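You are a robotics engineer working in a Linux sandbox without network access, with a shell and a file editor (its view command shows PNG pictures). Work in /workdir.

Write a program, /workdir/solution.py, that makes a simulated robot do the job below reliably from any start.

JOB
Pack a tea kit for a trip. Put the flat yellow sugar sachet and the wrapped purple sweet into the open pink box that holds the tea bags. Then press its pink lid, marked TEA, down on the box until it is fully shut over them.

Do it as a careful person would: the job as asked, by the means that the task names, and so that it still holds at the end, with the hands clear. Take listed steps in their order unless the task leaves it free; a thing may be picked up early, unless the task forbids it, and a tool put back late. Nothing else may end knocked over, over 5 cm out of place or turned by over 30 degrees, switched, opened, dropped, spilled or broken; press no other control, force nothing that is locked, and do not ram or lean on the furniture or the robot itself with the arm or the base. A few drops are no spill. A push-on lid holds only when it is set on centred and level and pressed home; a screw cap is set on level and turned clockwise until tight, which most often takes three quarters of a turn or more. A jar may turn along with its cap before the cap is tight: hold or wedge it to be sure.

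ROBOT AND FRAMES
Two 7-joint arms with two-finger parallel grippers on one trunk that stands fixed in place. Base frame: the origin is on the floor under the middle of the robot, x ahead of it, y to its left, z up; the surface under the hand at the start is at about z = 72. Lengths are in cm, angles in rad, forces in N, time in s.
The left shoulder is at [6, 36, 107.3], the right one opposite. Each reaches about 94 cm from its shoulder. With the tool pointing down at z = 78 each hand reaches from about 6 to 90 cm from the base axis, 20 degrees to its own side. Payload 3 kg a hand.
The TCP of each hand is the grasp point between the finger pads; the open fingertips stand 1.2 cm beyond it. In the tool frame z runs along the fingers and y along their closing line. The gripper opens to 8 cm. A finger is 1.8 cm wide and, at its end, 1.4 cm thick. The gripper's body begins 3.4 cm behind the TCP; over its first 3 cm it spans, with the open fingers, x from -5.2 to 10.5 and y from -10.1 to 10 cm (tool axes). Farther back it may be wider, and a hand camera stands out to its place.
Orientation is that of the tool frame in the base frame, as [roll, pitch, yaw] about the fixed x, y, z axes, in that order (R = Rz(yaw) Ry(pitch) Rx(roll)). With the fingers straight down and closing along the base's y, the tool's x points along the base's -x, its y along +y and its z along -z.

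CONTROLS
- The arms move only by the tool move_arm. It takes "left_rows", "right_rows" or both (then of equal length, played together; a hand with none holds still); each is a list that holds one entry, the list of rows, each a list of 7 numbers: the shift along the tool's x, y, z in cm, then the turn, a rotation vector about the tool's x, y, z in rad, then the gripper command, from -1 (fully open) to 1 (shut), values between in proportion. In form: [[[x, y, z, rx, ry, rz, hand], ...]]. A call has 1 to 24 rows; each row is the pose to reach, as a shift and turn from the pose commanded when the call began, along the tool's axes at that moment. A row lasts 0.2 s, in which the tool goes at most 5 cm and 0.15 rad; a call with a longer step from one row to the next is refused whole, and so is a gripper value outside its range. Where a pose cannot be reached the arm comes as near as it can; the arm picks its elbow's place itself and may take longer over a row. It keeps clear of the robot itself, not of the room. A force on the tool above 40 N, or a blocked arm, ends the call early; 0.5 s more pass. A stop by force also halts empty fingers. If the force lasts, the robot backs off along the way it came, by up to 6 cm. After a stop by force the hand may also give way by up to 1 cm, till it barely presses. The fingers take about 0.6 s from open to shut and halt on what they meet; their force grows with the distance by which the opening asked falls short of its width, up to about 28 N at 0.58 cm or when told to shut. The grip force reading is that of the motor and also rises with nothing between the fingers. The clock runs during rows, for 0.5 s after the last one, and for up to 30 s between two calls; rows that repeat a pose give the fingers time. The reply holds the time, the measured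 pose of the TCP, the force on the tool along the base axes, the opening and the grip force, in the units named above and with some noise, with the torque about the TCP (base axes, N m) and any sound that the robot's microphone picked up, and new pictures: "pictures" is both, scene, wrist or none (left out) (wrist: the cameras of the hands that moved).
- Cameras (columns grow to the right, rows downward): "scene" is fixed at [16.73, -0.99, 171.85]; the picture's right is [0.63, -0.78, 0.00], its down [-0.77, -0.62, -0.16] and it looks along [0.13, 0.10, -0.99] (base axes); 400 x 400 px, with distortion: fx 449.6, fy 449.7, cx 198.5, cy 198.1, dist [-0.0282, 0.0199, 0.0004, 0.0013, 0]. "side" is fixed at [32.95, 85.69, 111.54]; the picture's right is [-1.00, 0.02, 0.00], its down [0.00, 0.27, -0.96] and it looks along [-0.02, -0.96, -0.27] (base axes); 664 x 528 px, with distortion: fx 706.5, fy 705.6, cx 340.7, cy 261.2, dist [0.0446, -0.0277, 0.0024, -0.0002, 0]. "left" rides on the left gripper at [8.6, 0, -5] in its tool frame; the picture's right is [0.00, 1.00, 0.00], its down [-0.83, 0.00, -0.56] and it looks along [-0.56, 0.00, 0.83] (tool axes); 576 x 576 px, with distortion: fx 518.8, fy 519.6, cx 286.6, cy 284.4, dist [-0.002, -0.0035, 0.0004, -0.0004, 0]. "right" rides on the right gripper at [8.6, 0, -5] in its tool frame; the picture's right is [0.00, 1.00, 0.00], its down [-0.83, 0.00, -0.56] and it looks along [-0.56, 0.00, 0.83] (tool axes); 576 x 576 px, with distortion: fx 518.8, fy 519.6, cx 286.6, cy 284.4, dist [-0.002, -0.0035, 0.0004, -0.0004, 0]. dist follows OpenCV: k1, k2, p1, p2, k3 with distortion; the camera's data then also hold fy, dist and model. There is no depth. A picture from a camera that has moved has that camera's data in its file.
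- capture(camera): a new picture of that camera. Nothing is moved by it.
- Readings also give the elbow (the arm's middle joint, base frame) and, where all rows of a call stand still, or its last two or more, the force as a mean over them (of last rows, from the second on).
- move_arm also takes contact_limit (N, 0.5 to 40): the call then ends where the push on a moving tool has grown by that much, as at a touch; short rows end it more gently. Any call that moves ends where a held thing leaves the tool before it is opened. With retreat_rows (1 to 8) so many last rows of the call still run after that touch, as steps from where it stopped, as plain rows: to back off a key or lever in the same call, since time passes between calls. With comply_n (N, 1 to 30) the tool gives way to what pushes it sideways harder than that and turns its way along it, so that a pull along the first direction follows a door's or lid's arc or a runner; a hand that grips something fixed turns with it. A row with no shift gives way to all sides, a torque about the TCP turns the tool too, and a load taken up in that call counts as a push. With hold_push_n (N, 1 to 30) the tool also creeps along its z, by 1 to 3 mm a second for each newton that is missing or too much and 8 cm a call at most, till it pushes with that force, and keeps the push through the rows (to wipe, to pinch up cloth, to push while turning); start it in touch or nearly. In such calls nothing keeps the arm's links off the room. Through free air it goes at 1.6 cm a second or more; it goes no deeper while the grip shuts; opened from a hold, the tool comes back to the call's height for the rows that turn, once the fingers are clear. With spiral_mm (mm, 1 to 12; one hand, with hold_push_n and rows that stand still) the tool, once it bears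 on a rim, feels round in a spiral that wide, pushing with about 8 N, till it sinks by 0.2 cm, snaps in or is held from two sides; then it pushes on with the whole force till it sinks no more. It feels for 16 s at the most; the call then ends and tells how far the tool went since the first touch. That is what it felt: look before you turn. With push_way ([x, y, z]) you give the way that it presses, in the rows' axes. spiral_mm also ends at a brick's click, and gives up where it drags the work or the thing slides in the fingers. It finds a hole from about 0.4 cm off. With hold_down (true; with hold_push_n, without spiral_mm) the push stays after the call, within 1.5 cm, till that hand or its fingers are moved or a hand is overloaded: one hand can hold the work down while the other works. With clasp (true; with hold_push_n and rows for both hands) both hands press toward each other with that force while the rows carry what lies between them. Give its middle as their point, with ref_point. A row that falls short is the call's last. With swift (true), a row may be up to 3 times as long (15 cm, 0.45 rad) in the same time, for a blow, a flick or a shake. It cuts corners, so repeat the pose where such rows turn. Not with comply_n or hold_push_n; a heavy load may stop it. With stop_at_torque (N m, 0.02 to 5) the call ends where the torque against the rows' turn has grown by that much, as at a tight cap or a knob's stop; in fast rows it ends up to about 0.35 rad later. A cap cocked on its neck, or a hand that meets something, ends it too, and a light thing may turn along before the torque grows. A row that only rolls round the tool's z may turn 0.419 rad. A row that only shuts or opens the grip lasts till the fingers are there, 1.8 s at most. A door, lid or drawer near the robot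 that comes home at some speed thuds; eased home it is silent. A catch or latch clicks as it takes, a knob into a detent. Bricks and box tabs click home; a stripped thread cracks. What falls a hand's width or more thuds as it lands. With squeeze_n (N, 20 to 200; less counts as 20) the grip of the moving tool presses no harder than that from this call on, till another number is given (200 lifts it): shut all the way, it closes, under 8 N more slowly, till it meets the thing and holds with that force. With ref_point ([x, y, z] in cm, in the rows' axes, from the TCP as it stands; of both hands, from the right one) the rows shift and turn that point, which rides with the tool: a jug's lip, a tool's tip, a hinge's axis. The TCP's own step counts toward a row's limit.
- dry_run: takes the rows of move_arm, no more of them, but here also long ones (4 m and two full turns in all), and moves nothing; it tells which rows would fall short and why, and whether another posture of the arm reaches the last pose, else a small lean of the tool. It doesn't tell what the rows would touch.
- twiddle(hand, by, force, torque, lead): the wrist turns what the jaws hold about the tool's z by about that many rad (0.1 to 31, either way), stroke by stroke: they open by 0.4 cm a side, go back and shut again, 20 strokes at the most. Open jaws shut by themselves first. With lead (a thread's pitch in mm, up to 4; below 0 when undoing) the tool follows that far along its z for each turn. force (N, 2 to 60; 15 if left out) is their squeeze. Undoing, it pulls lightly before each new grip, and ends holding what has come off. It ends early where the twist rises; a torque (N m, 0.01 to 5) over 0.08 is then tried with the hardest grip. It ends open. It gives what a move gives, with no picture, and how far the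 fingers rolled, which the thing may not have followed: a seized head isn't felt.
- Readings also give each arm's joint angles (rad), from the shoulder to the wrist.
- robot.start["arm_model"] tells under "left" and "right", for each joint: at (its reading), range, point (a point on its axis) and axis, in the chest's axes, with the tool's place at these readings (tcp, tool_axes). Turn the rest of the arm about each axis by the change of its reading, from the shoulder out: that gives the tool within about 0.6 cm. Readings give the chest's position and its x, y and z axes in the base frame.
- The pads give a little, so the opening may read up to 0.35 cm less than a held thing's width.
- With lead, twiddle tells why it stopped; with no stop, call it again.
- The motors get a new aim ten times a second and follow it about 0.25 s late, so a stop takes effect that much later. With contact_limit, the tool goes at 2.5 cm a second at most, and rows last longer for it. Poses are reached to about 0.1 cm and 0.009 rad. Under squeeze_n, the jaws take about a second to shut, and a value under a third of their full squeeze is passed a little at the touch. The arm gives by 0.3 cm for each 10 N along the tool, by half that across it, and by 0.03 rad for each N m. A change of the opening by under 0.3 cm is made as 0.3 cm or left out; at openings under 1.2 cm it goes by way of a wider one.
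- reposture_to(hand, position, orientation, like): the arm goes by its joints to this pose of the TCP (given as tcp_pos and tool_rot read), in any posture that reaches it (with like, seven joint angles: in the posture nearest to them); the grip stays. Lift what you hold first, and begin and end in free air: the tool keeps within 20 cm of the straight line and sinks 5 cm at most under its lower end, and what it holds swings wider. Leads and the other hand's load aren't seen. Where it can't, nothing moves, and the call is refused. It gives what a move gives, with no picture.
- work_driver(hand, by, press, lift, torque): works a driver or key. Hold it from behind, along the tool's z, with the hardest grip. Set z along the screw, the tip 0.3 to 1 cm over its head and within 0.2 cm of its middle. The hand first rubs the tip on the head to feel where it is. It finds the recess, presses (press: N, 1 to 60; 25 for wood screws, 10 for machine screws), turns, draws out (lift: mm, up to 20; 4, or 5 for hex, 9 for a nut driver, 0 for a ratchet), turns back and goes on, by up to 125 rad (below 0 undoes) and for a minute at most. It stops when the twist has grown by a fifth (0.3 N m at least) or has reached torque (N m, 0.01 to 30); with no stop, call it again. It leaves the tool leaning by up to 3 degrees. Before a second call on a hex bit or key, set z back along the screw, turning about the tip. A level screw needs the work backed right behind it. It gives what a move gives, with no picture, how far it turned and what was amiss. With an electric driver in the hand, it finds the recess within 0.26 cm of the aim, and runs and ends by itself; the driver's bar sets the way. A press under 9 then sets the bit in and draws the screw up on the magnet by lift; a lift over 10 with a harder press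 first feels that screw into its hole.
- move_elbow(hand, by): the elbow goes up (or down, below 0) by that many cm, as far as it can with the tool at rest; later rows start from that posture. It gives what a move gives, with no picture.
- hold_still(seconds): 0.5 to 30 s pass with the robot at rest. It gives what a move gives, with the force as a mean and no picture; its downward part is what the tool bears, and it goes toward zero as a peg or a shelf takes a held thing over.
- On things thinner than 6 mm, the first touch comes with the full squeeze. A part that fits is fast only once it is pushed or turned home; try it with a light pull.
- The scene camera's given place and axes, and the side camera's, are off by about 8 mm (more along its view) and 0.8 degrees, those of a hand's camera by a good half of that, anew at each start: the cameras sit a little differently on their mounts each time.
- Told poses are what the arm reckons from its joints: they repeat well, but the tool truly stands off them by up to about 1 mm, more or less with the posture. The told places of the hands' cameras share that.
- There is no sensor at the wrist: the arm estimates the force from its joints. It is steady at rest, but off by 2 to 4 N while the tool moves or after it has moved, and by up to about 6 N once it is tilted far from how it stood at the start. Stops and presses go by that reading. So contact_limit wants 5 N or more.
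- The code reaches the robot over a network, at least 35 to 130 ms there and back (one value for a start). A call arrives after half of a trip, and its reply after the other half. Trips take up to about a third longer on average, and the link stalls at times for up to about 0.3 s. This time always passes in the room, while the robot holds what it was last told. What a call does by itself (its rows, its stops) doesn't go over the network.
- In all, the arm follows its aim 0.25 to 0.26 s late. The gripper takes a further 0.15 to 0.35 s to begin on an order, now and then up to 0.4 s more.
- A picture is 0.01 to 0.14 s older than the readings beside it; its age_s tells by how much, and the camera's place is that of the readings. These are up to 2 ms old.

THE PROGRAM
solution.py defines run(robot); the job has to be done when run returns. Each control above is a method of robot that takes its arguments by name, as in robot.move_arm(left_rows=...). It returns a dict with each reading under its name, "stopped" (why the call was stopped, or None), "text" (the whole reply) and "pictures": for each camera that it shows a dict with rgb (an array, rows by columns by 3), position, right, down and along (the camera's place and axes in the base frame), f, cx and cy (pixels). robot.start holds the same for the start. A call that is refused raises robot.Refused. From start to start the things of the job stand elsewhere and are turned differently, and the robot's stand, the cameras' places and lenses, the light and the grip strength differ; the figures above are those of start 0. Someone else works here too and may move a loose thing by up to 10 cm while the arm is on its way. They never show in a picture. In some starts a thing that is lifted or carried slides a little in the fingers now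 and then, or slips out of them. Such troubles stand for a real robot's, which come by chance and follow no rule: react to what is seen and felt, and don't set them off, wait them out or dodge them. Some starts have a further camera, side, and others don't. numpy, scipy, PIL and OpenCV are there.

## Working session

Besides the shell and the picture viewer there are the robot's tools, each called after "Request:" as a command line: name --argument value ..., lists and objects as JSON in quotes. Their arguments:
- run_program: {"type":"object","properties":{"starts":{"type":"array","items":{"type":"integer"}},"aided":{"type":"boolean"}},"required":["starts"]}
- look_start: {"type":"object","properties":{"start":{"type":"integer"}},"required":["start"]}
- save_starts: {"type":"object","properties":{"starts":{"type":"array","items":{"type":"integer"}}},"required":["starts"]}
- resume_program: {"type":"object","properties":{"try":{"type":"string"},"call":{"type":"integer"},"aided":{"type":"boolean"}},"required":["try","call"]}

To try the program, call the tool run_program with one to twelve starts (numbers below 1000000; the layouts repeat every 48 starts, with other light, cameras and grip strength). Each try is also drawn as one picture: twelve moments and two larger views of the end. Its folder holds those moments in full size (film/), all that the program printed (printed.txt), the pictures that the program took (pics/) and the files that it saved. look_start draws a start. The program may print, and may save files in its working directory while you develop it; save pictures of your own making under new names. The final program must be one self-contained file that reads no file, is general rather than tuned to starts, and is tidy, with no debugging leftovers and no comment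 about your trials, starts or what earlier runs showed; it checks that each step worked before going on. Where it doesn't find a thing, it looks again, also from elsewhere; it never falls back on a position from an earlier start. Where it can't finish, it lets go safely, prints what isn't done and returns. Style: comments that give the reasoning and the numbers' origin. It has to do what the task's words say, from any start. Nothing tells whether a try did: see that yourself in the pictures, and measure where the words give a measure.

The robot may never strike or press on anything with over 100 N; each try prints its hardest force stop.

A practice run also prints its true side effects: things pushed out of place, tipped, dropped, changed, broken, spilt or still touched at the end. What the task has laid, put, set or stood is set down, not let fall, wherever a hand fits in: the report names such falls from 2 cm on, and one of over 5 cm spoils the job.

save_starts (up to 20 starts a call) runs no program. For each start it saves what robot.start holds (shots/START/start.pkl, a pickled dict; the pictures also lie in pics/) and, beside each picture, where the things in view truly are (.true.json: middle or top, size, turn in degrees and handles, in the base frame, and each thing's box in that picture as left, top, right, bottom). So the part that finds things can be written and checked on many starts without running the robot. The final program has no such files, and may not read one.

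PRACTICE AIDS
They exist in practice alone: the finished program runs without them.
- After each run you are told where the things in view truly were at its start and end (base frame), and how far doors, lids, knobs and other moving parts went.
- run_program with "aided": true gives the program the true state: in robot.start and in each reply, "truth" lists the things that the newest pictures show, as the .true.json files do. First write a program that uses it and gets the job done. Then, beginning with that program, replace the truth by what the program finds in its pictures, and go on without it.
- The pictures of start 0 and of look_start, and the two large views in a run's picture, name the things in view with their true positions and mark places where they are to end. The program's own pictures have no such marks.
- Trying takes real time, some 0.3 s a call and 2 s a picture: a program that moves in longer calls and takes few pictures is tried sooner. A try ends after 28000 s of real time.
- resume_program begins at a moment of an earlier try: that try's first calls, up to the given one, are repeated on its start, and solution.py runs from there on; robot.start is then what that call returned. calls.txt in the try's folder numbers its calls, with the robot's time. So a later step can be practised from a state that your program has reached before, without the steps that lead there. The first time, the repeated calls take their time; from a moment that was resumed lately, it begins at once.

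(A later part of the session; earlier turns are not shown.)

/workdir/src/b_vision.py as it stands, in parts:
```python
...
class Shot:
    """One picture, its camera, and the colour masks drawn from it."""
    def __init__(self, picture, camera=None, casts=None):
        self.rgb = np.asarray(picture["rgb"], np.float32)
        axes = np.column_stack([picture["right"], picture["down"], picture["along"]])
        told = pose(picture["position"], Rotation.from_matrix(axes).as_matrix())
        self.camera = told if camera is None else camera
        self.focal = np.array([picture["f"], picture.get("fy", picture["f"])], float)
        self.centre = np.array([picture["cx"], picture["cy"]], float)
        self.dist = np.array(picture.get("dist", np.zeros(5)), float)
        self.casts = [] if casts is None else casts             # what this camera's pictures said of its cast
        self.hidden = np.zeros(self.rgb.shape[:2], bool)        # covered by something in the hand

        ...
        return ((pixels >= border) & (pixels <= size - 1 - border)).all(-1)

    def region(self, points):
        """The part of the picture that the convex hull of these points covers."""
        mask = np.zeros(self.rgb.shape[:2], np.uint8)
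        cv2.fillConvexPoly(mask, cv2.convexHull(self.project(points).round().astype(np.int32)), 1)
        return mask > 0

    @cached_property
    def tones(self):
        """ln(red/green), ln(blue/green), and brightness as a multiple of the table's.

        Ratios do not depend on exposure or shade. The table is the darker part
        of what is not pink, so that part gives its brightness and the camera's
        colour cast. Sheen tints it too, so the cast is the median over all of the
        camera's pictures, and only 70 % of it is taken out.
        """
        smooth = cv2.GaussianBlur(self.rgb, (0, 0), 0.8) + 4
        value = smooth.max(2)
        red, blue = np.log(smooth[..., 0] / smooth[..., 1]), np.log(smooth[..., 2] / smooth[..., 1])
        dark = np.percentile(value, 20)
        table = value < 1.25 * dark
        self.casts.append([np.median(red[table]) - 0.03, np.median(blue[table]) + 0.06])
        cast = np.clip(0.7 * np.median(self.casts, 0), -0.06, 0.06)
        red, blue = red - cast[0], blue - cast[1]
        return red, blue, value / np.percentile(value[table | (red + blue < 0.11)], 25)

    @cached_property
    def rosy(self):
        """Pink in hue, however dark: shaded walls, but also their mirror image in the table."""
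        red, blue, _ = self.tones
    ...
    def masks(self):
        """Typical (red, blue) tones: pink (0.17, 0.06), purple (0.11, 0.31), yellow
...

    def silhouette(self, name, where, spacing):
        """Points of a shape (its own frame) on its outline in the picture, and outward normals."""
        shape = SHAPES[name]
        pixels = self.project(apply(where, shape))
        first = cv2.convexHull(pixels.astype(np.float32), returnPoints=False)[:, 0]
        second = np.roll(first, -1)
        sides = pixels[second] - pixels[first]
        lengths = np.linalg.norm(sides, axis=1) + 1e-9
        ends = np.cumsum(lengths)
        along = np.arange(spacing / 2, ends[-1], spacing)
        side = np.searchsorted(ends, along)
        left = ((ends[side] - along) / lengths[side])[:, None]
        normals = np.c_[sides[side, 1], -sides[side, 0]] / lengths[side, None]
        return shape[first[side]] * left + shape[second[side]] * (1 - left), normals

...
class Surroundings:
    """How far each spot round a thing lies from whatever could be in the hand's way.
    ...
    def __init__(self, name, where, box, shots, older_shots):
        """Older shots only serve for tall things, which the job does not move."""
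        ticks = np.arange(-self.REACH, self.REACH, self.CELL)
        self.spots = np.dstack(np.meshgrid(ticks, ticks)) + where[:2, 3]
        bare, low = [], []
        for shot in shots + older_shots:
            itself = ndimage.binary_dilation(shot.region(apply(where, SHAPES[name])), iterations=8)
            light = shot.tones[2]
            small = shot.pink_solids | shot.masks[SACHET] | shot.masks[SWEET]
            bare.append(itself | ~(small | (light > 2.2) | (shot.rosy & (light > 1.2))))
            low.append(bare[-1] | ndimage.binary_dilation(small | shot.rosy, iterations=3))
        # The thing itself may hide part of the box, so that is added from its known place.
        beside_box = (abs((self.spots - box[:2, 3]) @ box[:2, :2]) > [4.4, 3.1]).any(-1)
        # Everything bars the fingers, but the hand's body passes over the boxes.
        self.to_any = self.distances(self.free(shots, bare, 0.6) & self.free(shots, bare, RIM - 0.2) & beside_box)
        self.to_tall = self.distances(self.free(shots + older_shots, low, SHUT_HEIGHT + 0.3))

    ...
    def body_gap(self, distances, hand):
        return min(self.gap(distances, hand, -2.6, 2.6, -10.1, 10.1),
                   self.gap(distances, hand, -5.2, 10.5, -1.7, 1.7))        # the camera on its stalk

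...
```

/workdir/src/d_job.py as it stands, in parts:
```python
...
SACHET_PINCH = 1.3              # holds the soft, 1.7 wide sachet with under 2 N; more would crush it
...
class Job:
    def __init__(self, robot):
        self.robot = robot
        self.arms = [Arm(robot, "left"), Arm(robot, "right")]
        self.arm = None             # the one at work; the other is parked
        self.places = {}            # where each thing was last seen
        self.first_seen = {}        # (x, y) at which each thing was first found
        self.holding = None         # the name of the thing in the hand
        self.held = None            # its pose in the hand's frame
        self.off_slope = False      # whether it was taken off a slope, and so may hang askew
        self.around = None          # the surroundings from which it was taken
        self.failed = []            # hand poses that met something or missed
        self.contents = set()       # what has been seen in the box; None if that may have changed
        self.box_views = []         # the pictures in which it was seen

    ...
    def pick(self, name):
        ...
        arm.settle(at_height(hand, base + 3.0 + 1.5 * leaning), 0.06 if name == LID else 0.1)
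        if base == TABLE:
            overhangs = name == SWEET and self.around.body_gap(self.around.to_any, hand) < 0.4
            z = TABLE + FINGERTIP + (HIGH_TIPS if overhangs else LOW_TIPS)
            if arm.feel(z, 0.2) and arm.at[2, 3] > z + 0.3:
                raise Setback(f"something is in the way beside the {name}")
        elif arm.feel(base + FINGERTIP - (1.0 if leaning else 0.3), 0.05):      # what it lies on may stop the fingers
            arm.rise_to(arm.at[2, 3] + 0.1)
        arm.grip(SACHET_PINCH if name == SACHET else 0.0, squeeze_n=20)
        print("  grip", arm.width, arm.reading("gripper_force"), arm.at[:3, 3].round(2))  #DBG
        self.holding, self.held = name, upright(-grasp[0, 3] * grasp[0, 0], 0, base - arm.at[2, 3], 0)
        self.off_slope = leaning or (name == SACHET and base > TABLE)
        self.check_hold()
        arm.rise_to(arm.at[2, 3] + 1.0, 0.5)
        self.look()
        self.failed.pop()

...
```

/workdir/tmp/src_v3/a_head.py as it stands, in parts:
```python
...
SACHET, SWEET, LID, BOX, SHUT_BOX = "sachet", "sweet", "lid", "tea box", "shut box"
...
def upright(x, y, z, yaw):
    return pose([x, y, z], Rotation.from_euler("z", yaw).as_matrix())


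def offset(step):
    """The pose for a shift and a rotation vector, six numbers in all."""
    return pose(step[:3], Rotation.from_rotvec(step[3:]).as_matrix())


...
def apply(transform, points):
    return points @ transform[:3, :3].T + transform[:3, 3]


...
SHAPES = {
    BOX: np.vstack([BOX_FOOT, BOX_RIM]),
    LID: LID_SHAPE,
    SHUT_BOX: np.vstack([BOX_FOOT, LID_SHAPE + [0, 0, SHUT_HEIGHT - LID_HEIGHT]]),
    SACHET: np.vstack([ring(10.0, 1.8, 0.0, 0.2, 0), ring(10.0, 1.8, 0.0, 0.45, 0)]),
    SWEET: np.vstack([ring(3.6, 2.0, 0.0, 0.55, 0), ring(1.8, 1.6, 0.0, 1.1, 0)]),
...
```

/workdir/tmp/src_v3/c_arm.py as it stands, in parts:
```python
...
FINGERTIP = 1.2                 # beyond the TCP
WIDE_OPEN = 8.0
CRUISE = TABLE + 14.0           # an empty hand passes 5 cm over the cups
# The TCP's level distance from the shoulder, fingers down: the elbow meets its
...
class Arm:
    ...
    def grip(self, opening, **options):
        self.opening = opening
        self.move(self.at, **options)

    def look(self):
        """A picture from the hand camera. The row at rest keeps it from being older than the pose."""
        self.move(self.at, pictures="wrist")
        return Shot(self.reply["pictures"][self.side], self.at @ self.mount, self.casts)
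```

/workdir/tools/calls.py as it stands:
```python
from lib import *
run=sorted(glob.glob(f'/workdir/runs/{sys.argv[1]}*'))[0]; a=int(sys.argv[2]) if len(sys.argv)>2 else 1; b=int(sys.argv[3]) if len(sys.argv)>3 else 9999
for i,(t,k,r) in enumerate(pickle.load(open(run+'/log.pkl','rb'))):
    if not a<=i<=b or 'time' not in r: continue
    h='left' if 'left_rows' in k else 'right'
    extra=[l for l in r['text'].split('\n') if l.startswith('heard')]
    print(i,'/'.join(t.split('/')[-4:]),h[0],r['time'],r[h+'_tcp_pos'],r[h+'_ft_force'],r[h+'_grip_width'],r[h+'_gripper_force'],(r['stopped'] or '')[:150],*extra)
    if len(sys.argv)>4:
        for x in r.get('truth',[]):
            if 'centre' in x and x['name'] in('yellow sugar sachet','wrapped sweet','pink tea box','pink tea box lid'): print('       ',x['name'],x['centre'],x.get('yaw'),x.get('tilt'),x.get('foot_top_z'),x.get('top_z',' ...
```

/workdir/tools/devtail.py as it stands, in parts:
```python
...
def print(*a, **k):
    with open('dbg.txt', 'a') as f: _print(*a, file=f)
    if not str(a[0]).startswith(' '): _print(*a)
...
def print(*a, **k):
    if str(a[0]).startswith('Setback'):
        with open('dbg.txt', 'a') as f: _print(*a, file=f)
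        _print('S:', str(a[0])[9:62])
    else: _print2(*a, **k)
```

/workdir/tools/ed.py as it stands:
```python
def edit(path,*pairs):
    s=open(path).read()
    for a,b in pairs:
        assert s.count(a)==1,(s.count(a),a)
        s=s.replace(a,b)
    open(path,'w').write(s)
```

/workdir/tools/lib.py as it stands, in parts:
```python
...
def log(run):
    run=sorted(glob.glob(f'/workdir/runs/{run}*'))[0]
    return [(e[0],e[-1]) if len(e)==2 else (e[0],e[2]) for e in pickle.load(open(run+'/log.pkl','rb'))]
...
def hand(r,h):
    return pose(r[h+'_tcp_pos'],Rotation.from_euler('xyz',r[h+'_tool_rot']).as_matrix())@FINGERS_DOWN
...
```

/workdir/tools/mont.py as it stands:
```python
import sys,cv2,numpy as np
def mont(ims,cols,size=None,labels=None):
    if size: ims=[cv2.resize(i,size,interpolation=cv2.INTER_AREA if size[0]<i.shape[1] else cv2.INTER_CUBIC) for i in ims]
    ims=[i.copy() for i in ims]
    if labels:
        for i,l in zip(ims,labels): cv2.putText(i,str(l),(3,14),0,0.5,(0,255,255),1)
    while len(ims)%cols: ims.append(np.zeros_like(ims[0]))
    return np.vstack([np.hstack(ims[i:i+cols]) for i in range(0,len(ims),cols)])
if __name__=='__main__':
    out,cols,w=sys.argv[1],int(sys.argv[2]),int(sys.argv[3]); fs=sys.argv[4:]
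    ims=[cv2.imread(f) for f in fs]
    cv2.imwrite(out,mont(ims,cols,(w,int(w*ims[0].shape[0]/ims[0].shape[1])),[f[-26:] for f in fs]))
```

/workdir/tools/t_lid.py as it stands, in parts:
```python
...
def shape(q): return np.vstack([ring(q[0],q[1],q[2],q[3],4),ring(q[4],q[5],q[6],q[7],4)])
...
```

```bash
cd /workdir/tools; python3 - <<'EOF'
from lib import *
for d in sorted(glob.glob('/workdir/runs/02*')+glob.glob('/workdir/runs/017*')):
    L=pickle.load(open(d+'/log.pkl','rb')); out=[]; on=False
    for i,(t,k,r) in enumerate(L):
        if i==0 or 'time' not in r: continue
        h='left' if 'left_rows' in k else 'right'
        if h+'_rows' not in k: continue
        g=k[h+'_rows'][0][-1][-1]; w=(1-g)*4
        if abs(w-1.3)<0.01: out.append(f"{r[h+'_grip_width']}/{r[h+'_gripper_force']}"); on=True
        elif on: out.append('|'); on=False
    print(d[14:],*out)
EOF
```

```text
017_start1 1.32/1.4 1.32/1.8 1.32/1.4 1.32/0.9 1.32/1.2 1.32/1.2 1.32/0.9 1.32/0.9 1.32/1.2 1.32/0.6 1.32/1.2 |
017_start15 1.24/2.2 1.22/1.1 1.22/0.4 1.22/0.9 1.22/0.9 1.22/1.3 1.22/1.5 1.22/1.3 1.22/0.9 1.22/1.1 1.22/1.7 1.22/1.0 |
017_start20 1.14/1.5 1.12/1.3 1.12/1.1 1.12/0.9 1.12/1.1 1.43/0.1 |
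017_start8 1.22/1.6 1.22/0.9 1.22/1.2 1.2/0.7 1.2/0.7 1.2/1.3 1.2/1.0 1.2/1.0 1.2/1.3 1.2/1.5 1.2/0.6 |
020_start0 1.15/1.5 1.15/1.3 1.15/1.0 1.15/1.4 1.11/1.2 1.11/0.7 1.11/1.6 1.11/1.8 1.11/1.1 1.11/1.0 1.11/1.6 |
020_start10 1.29/1.4 1.29/0.6 1.29/1.7 1.29/1.1 1.29/1.3 1.29/1.5 1.29/0.6 1.29/1.1 1.29/1.0 1.29/1.4 1.29/1.0 1.29/1.5 1.29/0.7 |
020_start11 1.27/0.9 1.27/1.7 1.27/1.4 1.27/1.1 1.27/0.9 1.27/1.3 1.27/0.7 1.27/1.2 1.27/1.0 1.27/1.0 1.27/1.2 1.27/1.0 |
020_start12 1.22/1.8 1.22/1.4 1.22/1.3 1.22/1.5 1.22/1.5 1.22/1.6 1.22/1.2 1.22/1.9 1.22/1.1 1.22/1.0 1.22/1.3 |
020_start13 1.16/1.1 1.16/0.9 1.16/1.5 1.16/0.7 1.16/1.3 1.16/1.2 1.16/1.1 1.16/1.2 1.16/1.7 1.16/1.5 1.16/1.3 |
020_start2 1.33/1.1 1.33/1.6 1.33/1.4 1.33/0.9 1.33/1.5 1.33/1.0 1.33/0.8 1.33/1.3 1.33/1.0 1.33/1.1 1.33/1.2 |
020_start3 1.15/1.5 1.24/0.5 1.24/0.7 1.24/1.4 1.24/0.7 1.24/0.5 1.24/1.0 1.24/0.6 1.24/0.9 1.24/1.3 1.24/1.0 |
020_start4 1.16/1.5 1.16/1.3 1.16/1.5 1.16/1.5 1.16/1.0 1.16/1.6 1.16/0.8 1.16/1.2 1.16/2.1 1.16/1.5 1.16/1.6 |
020_start5 1.2/1.4 1.2/0.3 1.2/1.0 1.2/1.8 1.2/1.7 1.2/1.0 1.2/1.0 1.2/1.6 1.2/1.0 1.2/1.1 1.2/1.4 1.2/1.0 1.2/1.6 |
020_start6 1.33/1.7 1.33/1.0 1.33/1.3 1.33/1.7 1.31/1.4 1.31/1.5 1.31/0.9 1.31/1.0 1.31/1.2 1.31/0.6 1.31/1.4 |
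020_start7 1.32/1.7 1.32/1.4 1.32/0.9 1.32/0.9 1.3/1.4 1.3/1.1 1.3/1.4 1.3/1.2 1.3/0.8 1.3/0.7 1.3/1.0 |
020_start9 1.12/1.3 1.12/0.9 1.12/1.2 1.12/1.0 1.12/1.1 1.12/0.8 1.12/1.6 1.12/1.5 1.12/1.0 1.12/1.7 1.12/1.3 |
021_start10 1.29/1.0 1.29/1.6 1.29/1.3 1.29/1.0 1.29/0.7 1.29/0.9 1.29/1.3 1.29/1.1 1.29/0.9 1.29/0.9 1.29/1.0 |
021_start14 1.19/1.1 1.16/1.5 1.16/0.8 1.16/1.5 1.16/1.1 1.16/1.2 1.16/1.3 1.16/1.1 1.16/1.2 1.16/1.1 1.16/0.6 |
021_start16 1.27/1.1 1.25/1.6 1.25/1.4 1.25/0.4 1.25/1.0 1.25/0.8 1.25/1.0 1.25/1.6 1.25/1.1 1.25/0.8 1.25/0.9 |
021_start17 1.1/1.7 1.4/0.1 1.4/0.0 1.4/0.1 1.4/0.0 1.4/0.1 | 1.32/0.8 1.32/0.8 1.32/0.5 1.32/1.0 1.32/1.0 1.32/0.7 1.32/0.8 1.32/0.6 1.32/0.7 1.32/0.6 1.32/0.3 1.32/0.2 |
021_start18 1.15/1.5 1.12/1.8 1.12/1.7 1.12/0.4 1.12/1.5 1.12/1.8 1.12/1.3 1.12/1.2 1.12/1.2 1.12/1.9 1.12/1.6 |
021_start19 1.33/1.5 1.33/1.4 1.33/1.5 1.33/1.4 1.33/1.3 1.33/1.7 1.33/1.3 1.33/1.0 1.33/1.4 1.33/0.7 1.33/1.1 |
021_start21 1.18/1.9 1.18/1.4 1.18/1.1 1.18/1.1 1.15/1.3 1.15/1.1 1.15/1.7 1.15/1.1 1.15/1.2 1.15/1.8 1.15/1.5 |
021_start22 1.33/1.6 1.33/1.8 1.33/1.6 1.33/2.2 1.32/1.0 1.32/1.1 1.32/0.7 1.32/1.3 1.32/1.5 1.32/0.6 1.32/1.4 |
021_start23 1.29/2.0 1.29/1.1 1.29/0.9 1.29/1.2 1.27/1.3 1.27/1.3 1.27/1.4 1.27/1.2 1.27/1.4 1.27/1.2 1.27/1.3 1.27/1.0 |
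021_start24 1.12/1.7 1.41/0.1 1.41/0.0 1.41/0.0 1.41/0.1 1.41/0.1 | 1.33/0.4 1.33/0.8 1.33/0.9 1.33/0.3 1.33/0.7 1.33/0.1 1.33/0.8 1.33/0.6 1.33/0.8 1.33/0.9 1.33/0.5 1.33/0.1 |
021_start25 1.1/2.1 1.4/0.1 1.4/0.1 1.4/0.0 1.4/0.1 1.4/0.1 | 1.3/0.6 1.3/0.5 1.3/0.5 1.3/1.0 1.3/0.8 1.3/0.8 1.3/0.5 1.3/0.5 1.3/0.6 1.3/0.3 1.3/0.9 |
021_start26 1.25/1.4 1.23/1.2 1.23/1.7 1.23/1.1 1.23/1.4 1.23/1.4 1.23/1.8 1.23/1.3 1.23/1.2 1.23/0.6 1.23/1.7 |
```

```bash
cd /workdir; python3 - <<'EOF'
import sys; sys.path.insert(0,'tools')
from ed import edit
edit('src/d_job.py',
('''        arm.grip(SACHET_PINCH if name == SACHET else 0.0, squeeze_n=20)
''','''        arm.grip(self.pinch if name == SACHET else 0.0, squeeze_n=20)
        if name == SACHET:
            # The jaws land up to 0.2 narrower than asked, and would open by 0.3 if asked the same again.
            arm.opening = arm.width
            self.pinch = np.clip(arm.width - 0.05, 1.0, self.pinch)         # the sachet keeps the dent
'''),
('''        self.off_slope = False ''','''        self.pinch = SACHET_PINCH
        self.off_slope = False '''))
EOF
cd tools; python3 calls.py 021_start18 66 82 | cut -c1-220; python3 show.py 021_start18 60 96 300
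```

```text
66 survey/views_round/travel/follow r 143.2 [48.65, 16.41, 94.97] [-1.2, 0.7, -0.8] 1.84 0.0 
67 views_round/look/move/follow r 144.1 [48.64, 16.38, 95.0] [-1.3, -0.1, -0.7] 1.84 0.0 
68 fetch/pick/travel/follow r 149.6 [50.92, 14.63, 81.99] [-3.5, -0.4, 1.1] 4.32 0.0 
69 look/look/move/follow r 150.4 [50.94, 14.62, 82.01] [-3.0, -0.2, 1.0] 4.32 0.1 
70 fetch/pick/move/follow r 152.6 [50.98, 14.68, 78.37] [0.4, 0.6, 2.2] 4.32 0.1 
71 look/look/move/follow r 153.5 [50.98, 14.67, 78.37] [0.6, 0.7, 2.2] 4.32 0.1 
72 fetch/pick/move/follow r 156.0 [51.0, 14.69, 75.22] [-1.5, 1.3, 6.6] 4.32 0.0 
73 pick/settle/move/follow r 156.8 [51.05, 14.75, 75.29] [-4.5, -2.2, 10.2] 4.32 0.2 
74 pick/settle/move/follow r 157.7 [51.08, 14.72, 75.26] [-4.0, -2.0, 13.5] 4.32 0.0 
75 pick/settle/move/follow r 158.5 [51.06, 14.74, 75.24] [-3.0, -1.1, 16.5] 4.32 0.0 
76 pick/settle/move/follow r 159.4 [51.05, 14.73, 75.27] [-3.3, -2.3, 19.8] 4.32 0.1 
77 pick/settle/move/follow r 160.2 [51.05, 14.72, 75.27] [-1.8, 0.0, 23.9] 4.32 0.2 
78 pick/settle/move/follow r 161.1 [51.05, 14.72, 75.25] [-1.4, -1.0, 27.8] 4.32 0.1 
79 fetch/pick/feel/follow r 162.5 [51.23, 14.72, 75.11] [-0.9, -0.4, 0.1] 4.32 0.0 stopped in row 4 (right hand): the force on the tool changed by as much as was asked; the commanded pose now lies on the row's line, as f
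80 withdraw/rise_to/move/follow r 164.7 [51.18, 14.78, 82.02] [-1.5, 1.0, -2.0] 4.32 0.1 
81 find/travel/move/follow r 165.7 [51.23, 14.81, 85.93] [-1.4, 0.2, -0.9] 4.32 0.1 
82 views_round/find/travel/follow r 167.4 [54.63, 11.36, 95.01] [-0.3, 1.4, 0.3] 4.32 0.0 
```

View /workdir/tmp/a.png

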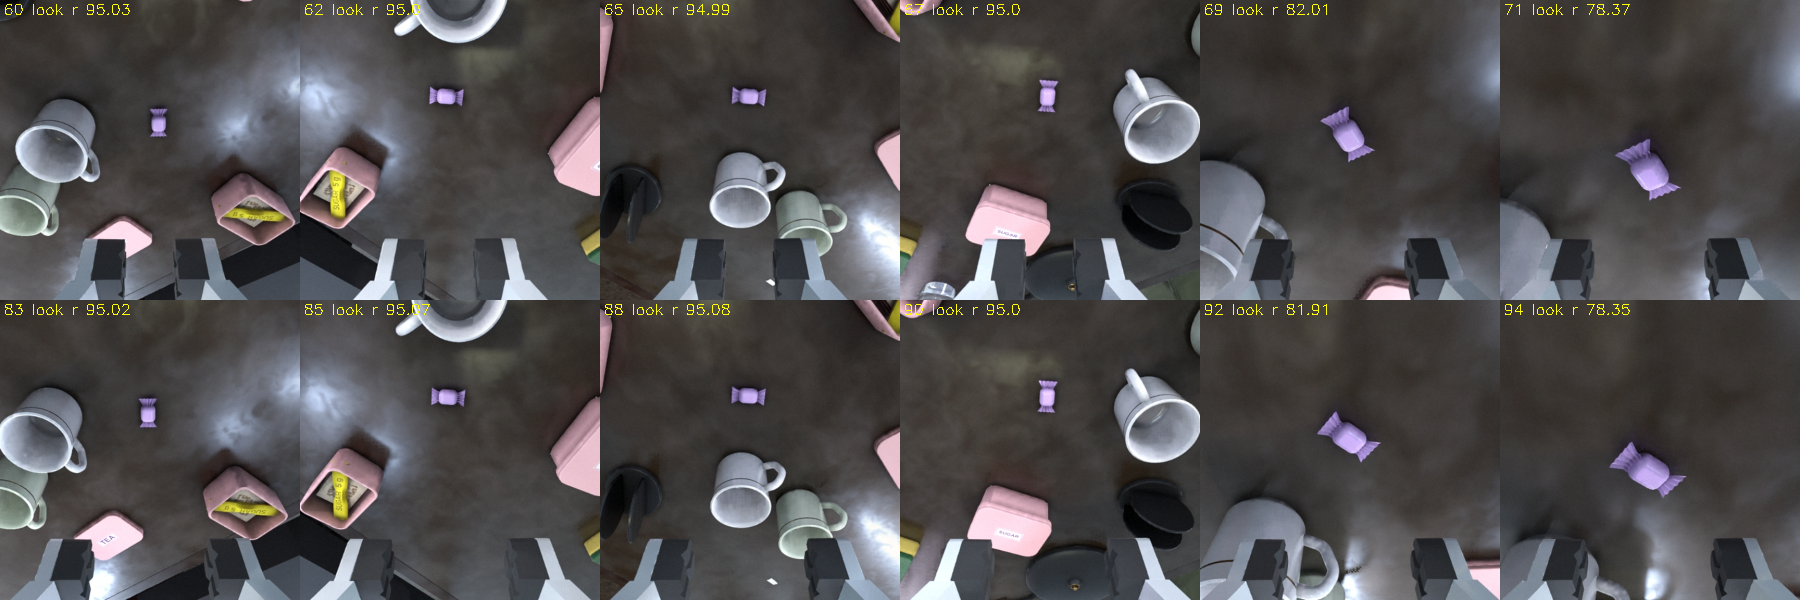

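```bash
cd /workdir/tools; cat > t_sur.py <<'EOF'
from lib import *
import re
run,name=sys.argv[1],sys.argv[2]; idx=list(map(int,sys.argv[3].split(','))); hi=int(sys.argv[4])
d=f'/workdir/runs/{run}'; L=pickle.load(open(d+'/log.pkl','rb'))
M={m[1]:offset(np.array(m[2].split(','),float)) for m in re.finditer(r'mount (\w+) \[([^\]]*)\]',open(d+'/dbg.txt').read())}
casts={'left':[],'right':[]}; S={}
for i,(t,k,r) in enumerate(L[:hi+1]):
    if i==0: continue
    h='left' if 'left_rows' in k else 'right'
    if h in (r.get('pictures') or {}):
        S[i]=Shot(r['pictures'][h],hand(r,h)@M[h] if h in M else None,casts[h]); S[i].tones
N={SACHET:'yellow sugar sachet',SWEET:'wrapped sweet',LID:'pink tea box lid',BOX:'pink tea box'}
T={}
for t,k,r in L[:hi+1]:
    for x in r.get('truth',[]):
        if 'centre' in x: T[x['name']]=x
def tp(n): x=T[N[n]]; return upright(*x['centre'][:2],72,np.radians(x.get('yaw',35)))
old=[S[i] for i in S if 'is_packed' in L[i][0]][-4:]
a=Surroundings(name,tp(name),tp(BOX),[S[i] for i in idx],old)
im=np.full(a.to_any.shape+(3,),40,np.uint8); im[a.to_any<0]=(0,160,0); im[a.to_tall<0]=(255,255,255)
im=cv2.resize(im,None,fx=4,fy=4,interpolation=cv2.INTER_NEAREST)
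h='left' if 'left_rows' in L[hi][1] else 'right'; H=hand(L[hi][2],h)
px=lambda p:((p[:,:2]-a.spots[0,0])/0.2*4).round().astype(np.int32)
for b in ((-2.6,2.6,-10.1,10.1),(-5.2,10.5,-1.7,1.7)):
    cv2.polylines(im,[px(apply(H,np.array([[b[0],b[2],0],[b[1],b[2],0],[b[1],b[3],0],[b[0],b[3],0]])))],True,(0,0,255),1)
for t,k,r in L[:hi+1]:
    for x in r.get('truth',[]):
        if 'cup' in x['name'] and 'centre' in x: cv2.circle(im,tuple(map(int,px(np.array([x['centre']]))[0])),3,(255,0,0),-1); c=x
print(c, a.body_gap(a.to_tall,H))
ims=[cv2.resize(im[400:1200,400:1200][::-1],(600,600))]
for i in idx:
    s=S[i]; o=s.rgb[...,::-1].astype(np.uint8).copy(); m=s.tones[2]>2.2; e=m&~ndimage.binary_erosion(m); o[e]=(0,0,255); ims.append(cv2.resize(o,(600,600)))
cv2.imwrite('/workdir/tmp/a.png',mont(ims,3,None,['']*len(ims)))
EOF
python3 t_sur.py 021_start18 sweet 60,62,65,67 72
```

```text
{'name': 'gold-banded cup', 'centre': [54.2, 32.9, 75.5], 'size': [9.5, 6.6, 7.0], 'yaw': 165.0, 'tilt': 0, 'foot_top_z': [72.0, 79.0], 'handles': [[50.3, 33.9, 76.3]]} 1.3890934
```

View /workdir/tmp/a.png

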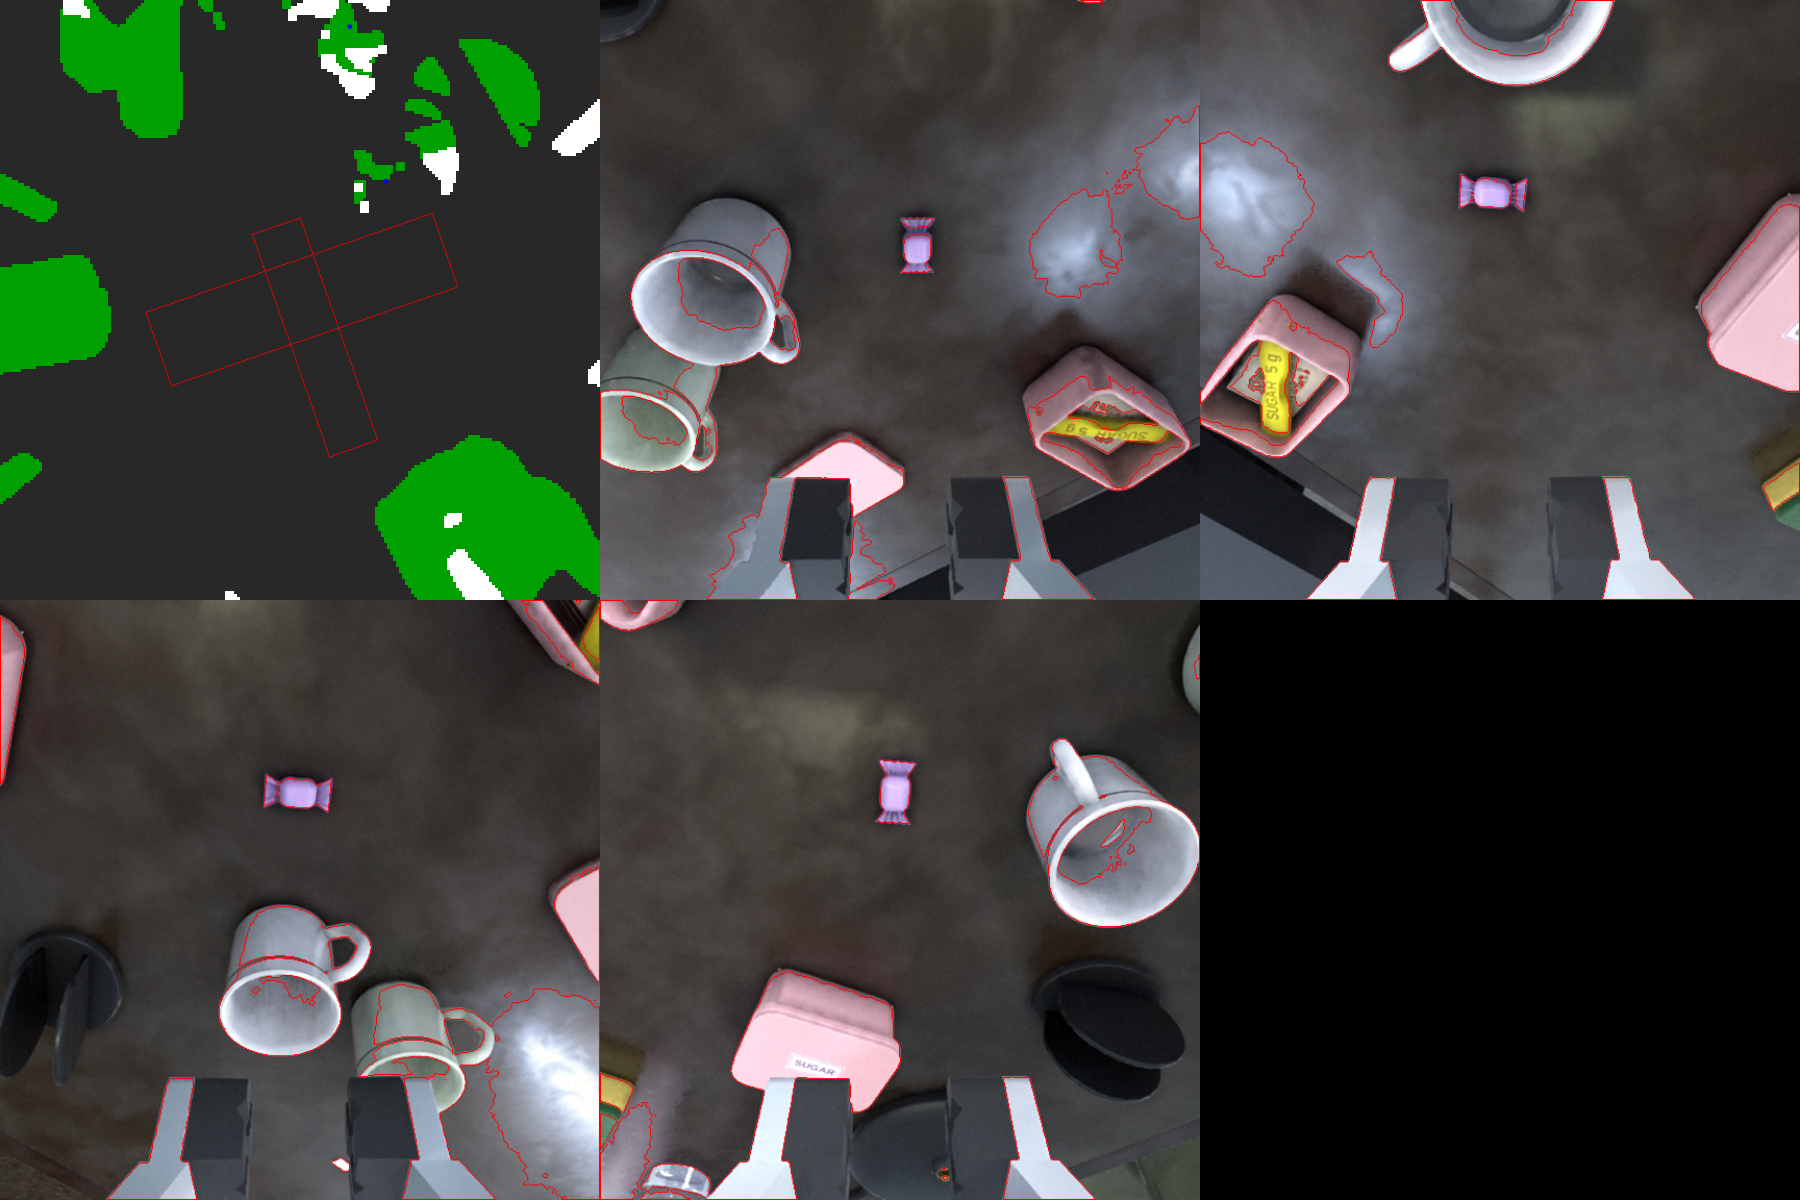

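```bash
cd /workdir/tools; cat > mk_sur.py <<'EOF'
# cache all surveys of some runs: pictures, mounts, truth
from lib import *
import re
N={SACHET:'yellow sugar sachet',SWEET:'wrapped sweet',LID:'pink tea box lid',BOX:'pink tea box'}
out=[]
for d in sorted(sum((glob.glob(f'/workdir/runs/{p}*') for p in sys.argv[1:]),[])):
    L=pickle.load(open(d+'/log.pkl','rb')); txt=open(d+'/dbg.txt').read()
    M={m[1]:offset(np.array(m[2].split(','),float)) for m in re.finditer(r'mount (\w+) \[([^\]]*)\]',txt)}
    names=re.findall(r'survey (\w+)',txt)
    casts={'left':[],'right':[]}; T={}; cur=[]; old=[]; others={}
    for i,(t,k,r) in enumerate(L):
        for x in r.get('truth',[]):
            if 'centre' in x:
                T[x['name']]=x
                if x['name'] not in N.values(): others[x['name'],round(x['centre'][0]/3),round(x['centre'][1]/3)]=x
        if i==0: continue
        h='left' if 'left_rows' in k else 'right'
        if h in (r.get('pictures') or {}):
            s=Shot(r['pictures'][h],None,casts[h]); s.tones
            e=(r['pictures'][h],hand(r,h)@M[h] if h in M else None,list(casts[h]),hand(r,h),r[h+'_grip_width'])
            if 'is_packed' in t: old=(old+[e])[-4:]
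            if 'survey' in t: cur.append(e)
        if cur and 'survey' not in t:
            out.append(dict(run=d[14:],call=i,name=names.pop(0),shots=cur[-4:],old=old,T={n:T[N[n]] for n in N if N[n] in T},others=others)); cur=[]
pickle.dump(out,open('/workdir/tmp/sur.pkl','wb')); print(len(out))
EOF
python3 mk_sur.py 017 020 021; ls -la ../tmp/sur.pkl; nproc
```

```text
93
-rw-r--r-- 1 agent agent 605931557 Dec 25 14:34 ../tmp/sur.pkl
2
```

```bash
cd /workdir; python3 - <<'EOF'
import sys; sys.path.insert(0,'tools')
from ed import edit
edit('src/b_vision.py',
('''np.zeros(self.rgb.shape[:2], bool)        # covered by something in the hand''','''np.zeros(self.rgb.shape[:2], bool)        # covered by the fingers or by what they hold'''),
('''    def silhouette(self, name, where, spacing):
''','''    @cached_property
    def bare(self):
        """Bare table: dark, not pink, and part of a wide area without a sharp edge.

        A cup's shaded wall can be nearly as dark, but its outline fences it off.
        """
        light = self.tones[2]
        level = cv2.GaussianBlur(np.log(light).astype(np.float32), (0, 0), 1.2)
        sharp = cv2.morphologyEx(level, cv2.MORPH_GRADIENT, np.ones((3, 3))) > EDGE
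        parts, _ = ndimage.label(~(sharp | self.hidden | (light > BRIGHT) | (self.rosy & (light > 1.2))))
        wide = np.bincount(parts.ravel()) > 0.06 * parts.size
        return ndimage.binary_dilation(wide[parts] & (parts > 0), iterations=2)

    def silhouette(self, name, where, spacing):
'''),
('''            light = shot.tones[2]
            small = shot.pink_solids | shot.masks[SACHET] | shot.masks[SWEET]
            bare.append(itself | ~(small | (light > 2.2) | (shot.rosy & (light > 1.2))))
            low.append(bare[-1] | ndimage.binary_dilation(small | shot.rosy, iterations=3))
''','''            small = shot.pink_solids | shot.masks[SACHET] | shot.masks[SWEET]
            bare.append(itself | (shot.bare & ~small))
            low.append(bare[-1] | ndimage.binary_dilation(small | shot.rosy, iterations=3) & ~shot.hidden)
'''))
edit('src/c_arm.py',
('''        return Shot(self.reply["pictures"][self.side], self.at @ self.mount, self.casts)
''','''        shot = Shot(self.reply["pictures"][self.side], self.at @ self.mount, self.casts)
        for side in (1, -1):
            shot.hidden |= shot.region(apply(self.at, (FINGER + [0, self.width / 2, 0]) * [1, side, 1]))
        return shot
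'''),
('''WIDE_OPEN = 8.0
''','''# A finger's outline from its pad outward, with 0.1 to spare: 1.4 thick at the tip, 2.6 at the root.
FINGER = np.array([[x, y, z] for x in (-1.0, 1.0) for y, z in ((-0.1, -1.3), (1.5, -1.3), (2.7, 3.4), (-0.1, 3.4))])
WIDE_OPEN = 8.0
'''))
EOF
cd tools; cat > t_sur2.py <<'EOF'
from lib import *
import lib
lib.EDGE,lib.BRIGHT=float(sys.argv[1]),float(sys.argv[2])
D=pickle.load(open('/workdir/tmp/sur.pkl','rb'))
def mk(e):
    s=Shot(e[0],e[1],list(e[2][:-1]))
    for side in (1,-1): s.hidden|=s.region(apply(e[3],(FINGER+[0,e[4]/2,0])*[1,side,1]))
    return s
def tp(x): return upright(*x['centre'][:2],72,np.radians(x.get('yaw',35)))
sel=[d for d in D if d['name']!=SACHET or d['run'][-1] in '05'] if len(sys.argv)<4 else [d for d in D if f"{d['run']}:{d['name']}"==sys.argv[3]][:1]
maps=[];labs=[];tot=[]
for d in sel:
    shots=[mk(e) for e in d['shots']]; W=tp(d['T'][d['name']])
    a=Surroundings(d['name'],W,tp(d['T'][BOX]),shots,[mk(e) for e in d['old']])
    r=np.linalg.norm(a.spots-W[:2,3],axis=-1); miss=0; real=np.zeros(r.shape,bool)
    im=np.full(a.to_any.shape+(3,),40,np.uint8); im[a.to_any<0]=(0,160,0); im[a.to_tall<0]=(255,255,255)
    for k,x in d['others'].items():
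        if 'cup' in k[0]:
            y=np.radians(x['yaw']); c=np.array(x['centre'][:2])-1.45*np.array([np.cos(y),np.sin(y)]); dd=np.linalg.norm(a.spots-c,axis=-1)
            m=(dd<3.3)&(r<12)
            if m.any(): miss=max(miss,a.to_tall[m].max())
            im[abs(dd-3.3)<0.12]=(0,0,255)
        if 'size' in x:
            real|=(abs((a.spots-x['centre'][:2])@tp(x)[:2,:2])<np.array(x['size'][:2])/2+1.5).all(-1)
    for n,x in d['T'].items():
        real|=(abs((a.spots-x['centre'][:2])@tp(x)[:2,:2])<SHAPES[n][:,:2].max(0)+1.5).all(-1)
    ph=((a.to_tall<0)&~real&(r<11)).sum()*0.04; ph2=((a.to_any<0)&~real&(r<7)).sum()*0.04
    tot.append((miss,ph,ph2))
    if miss>0.25 or ph>0.3 or ph2>0.1 or len(sel)==1:
        print(d['run'],d['name'],'miss %.1f phantom %.1f %.1f'%(miss,ph,ph2)); maps.append(cv2.resize(im[100:300,100:300][::-1],(300,300),interpolation=cv2.INTER_NEAREST)); labs.append(d['run'][4:]+d['name'])
print(len(sel),np.mean(tot,0))
if len(sel)==1:
    maps=[cv2.resize(maps[0],(576,576),interpolation=cv2.INTER_NEAREST)]
    for s in shots:
        o=s.rgb[...,::-1].copy(); o[~s.bare]=o[~s.bare]*0.6+(0,0,100); maps.append(o.astype(np.uint8)); labs.append('')
if maps: cv2.imwrite('/workdir/tmp/a.png',mont(maps,6 if len(sel)>1 else 3,None,labs))
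EOF
sed -i 's/^import lib$//; s/lib.EDGE,lib.BRIGHT=/import lib; lib.EDGE,lib.BRIGHT=/' t_sur2.py; python3 t_sur2.py 0.1 2.0 021_start18:sweet
```

```text
021_start18 sweet miss 0.0 phantom 0.0 0.0
1 [0. 0. 0.]
```

View /workdir/tmp/a.png

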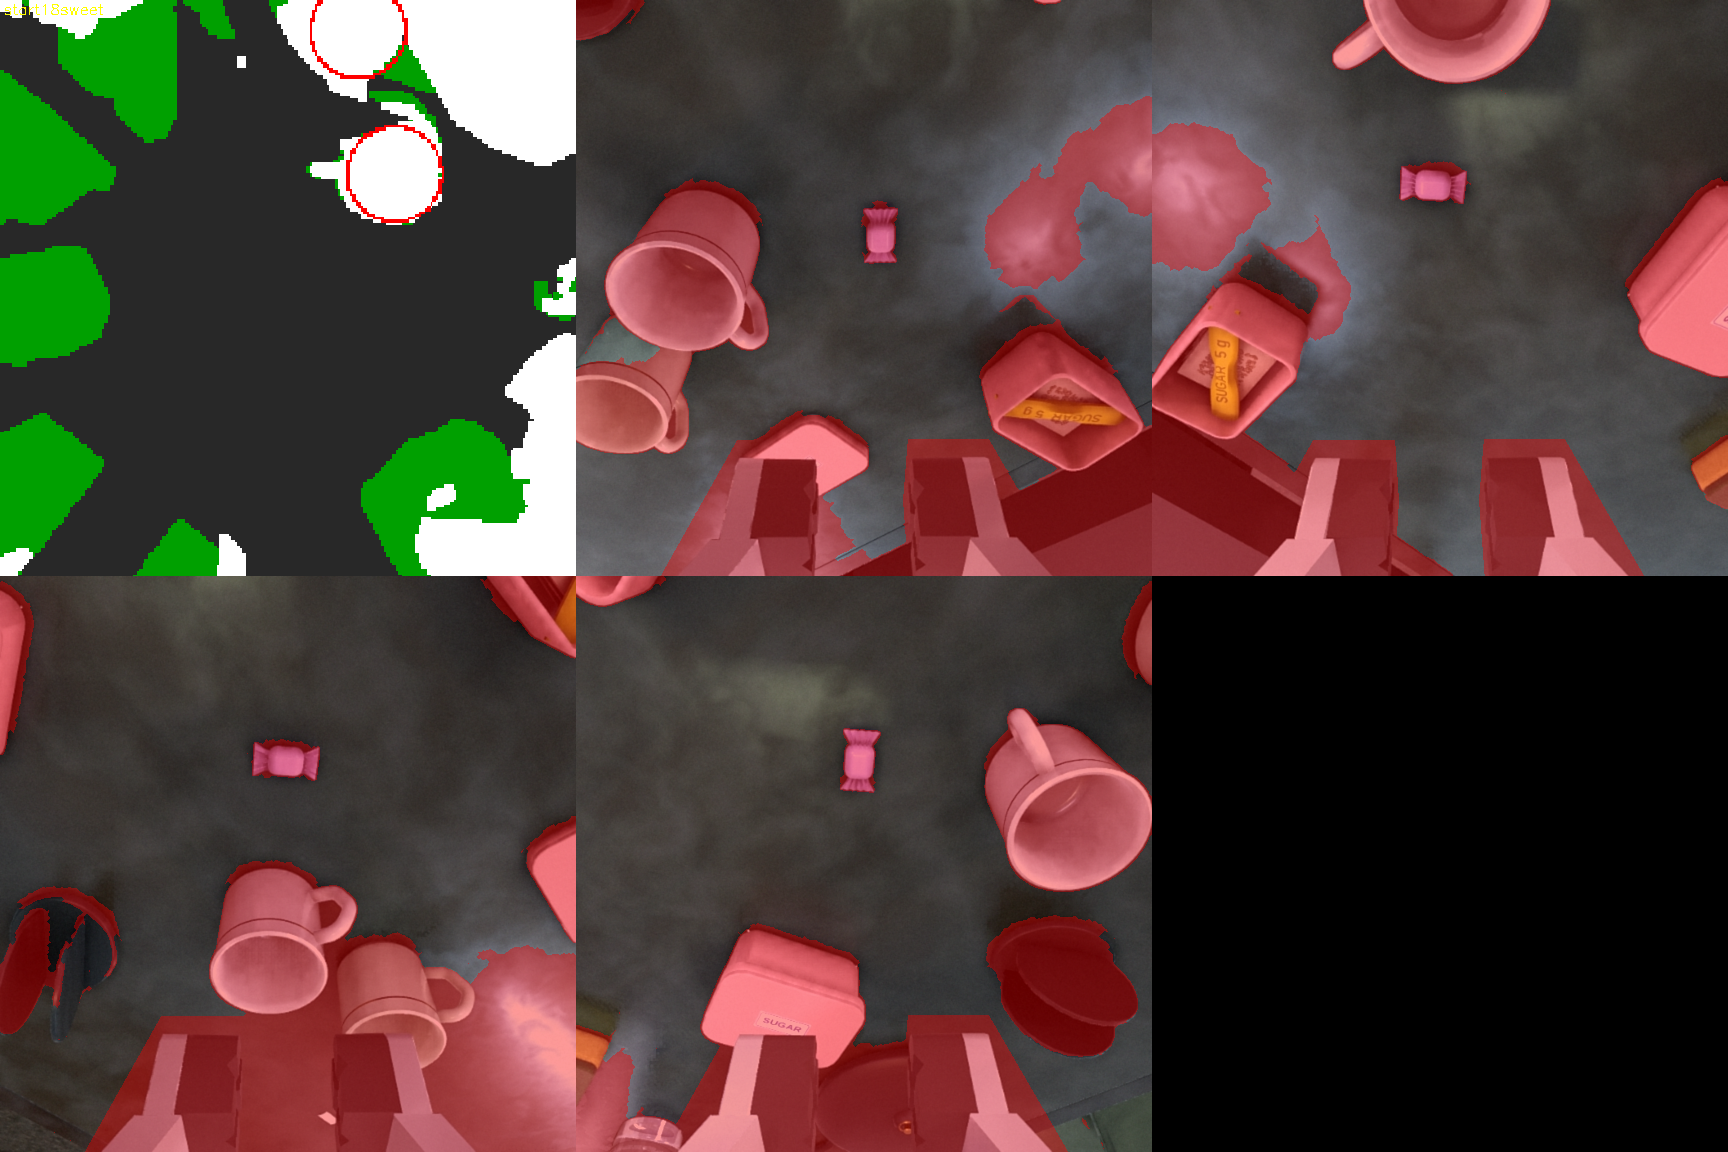

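```bash
cd /workdir/tools; time python3 t_sur2.py 0.1 2.0
```

```text
020_start0 sweet miss 0.0 phantom 1.4 0.0
021_start14 sweet miss 0.0 phantom 0.0 0.2
021_start25 sweet miss 0.0 phantom 0.6 0.0
021_start26 sweet miss 0.0 phantom 2.8 0.0
70 [0.006 0.069 0.002]
real	0m37.177s
user	0m33.621s
sys	0m3.243s
```

View /workdir/tmp/a.png

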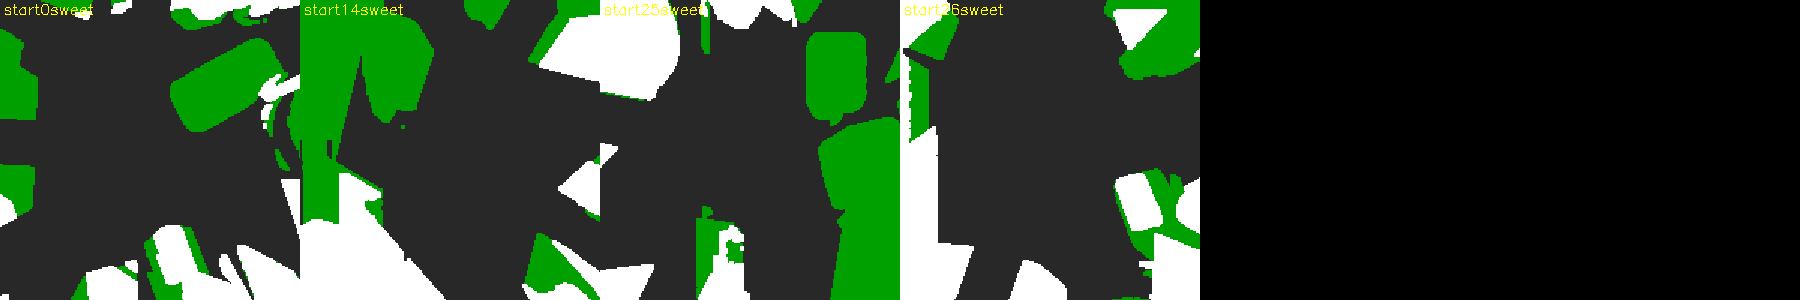

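```bash
cd /workdir/tools; for p in "0.08 2.0" "0.13 2.0" "0.1 2.4" "0.13 1.8"; do echo == $p; python3 t_sur2.py $p; done; cat > t_grain.py <<'EOF'
from lib import *
res=[]
for d in sorted(glob.glob('/workdir/shots/*')):
    st=pickle.load(open(d+'/start.pkl','rb'))
    for c in('left','right'):
        s=Shot(st['pictures'][c]); light=s.tones[2]
        level=cv2.GaussianBlur(np.log(light).astype(np.float32),(0,0),1.2); g=cv2.morphologyEx(level,cv2.MORPH_GRADIENT,np.ones((3,3)))
        m=ndimage.binary_erosion((light<1.5)&(light>0.85),iterations=6)
        res.append((np.percentile(g[m],90),np.median(g[m]),np.median(s.rgb.max(2)[m]),d[-2:],c))
for r in sorted(res)[-6:]+sorted(res)[:3]: print(np.round(r[:3],3),r[3:])
EOF
python3 t_grain.py
```

```text
== 0.08 2.0
020_start0 sweet miss 0.0 phantom 1.4 0.0
021_start14 sweet miss 0.0 phantom 0.0 0.2
021_start25 sweet miss 0.0 phantom 0.6 0.0
021_start26 sweet miss 0.0 phantom 2.8 0.0
70 [0.006 0.07  0.002]
== 0.13 2.0
020_start0 sweet miss 0.0 phantom 1.4 0.0
021_start26 sweet miss 0.0 phantom 2.7 0.0
70 [0.006 0.059 0.   ]
== 0.1 2.4
020_start0 sweet miss 0.0 phantom 1.4 0.0
021_start14 sweet miss 0.0 phantom 0.0 0.2
021_start25 sweet miss 0.0 phantom 0.3 0.0
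021_start26 sweet miss 0.0 phantom 2.8 0.0
70 [0.006 0.065 0.002]
== 0.13 1.8
020_start0 sweet miss 0.0 phantom 1.4 0.0
021_start26 sweet miss 0.0 phantom 2.7 0.0
70 [0.006 0.059 0.   ]
[ 0.051  0.021 47.   ] ('30', 'right')
[ 0.052  0.028 50.   ] ('/3', 'right')
[ 0.052  0.018 53.   ] ('25', 'right')
[ 0.054  0.024 58.   ] ('12', 'left')
[ 0.056  0.028 45.   ] ('31', 'right')
[ 0.059  0.03  49.   ] ('19', 'right')
[ 0.03   0.014 51.   ] ('28', 'left')
[ 0.03   0.013 60.   ] ('14', 'right')
[ 0.03   0.015 58.   ] ('23', 'right')
```

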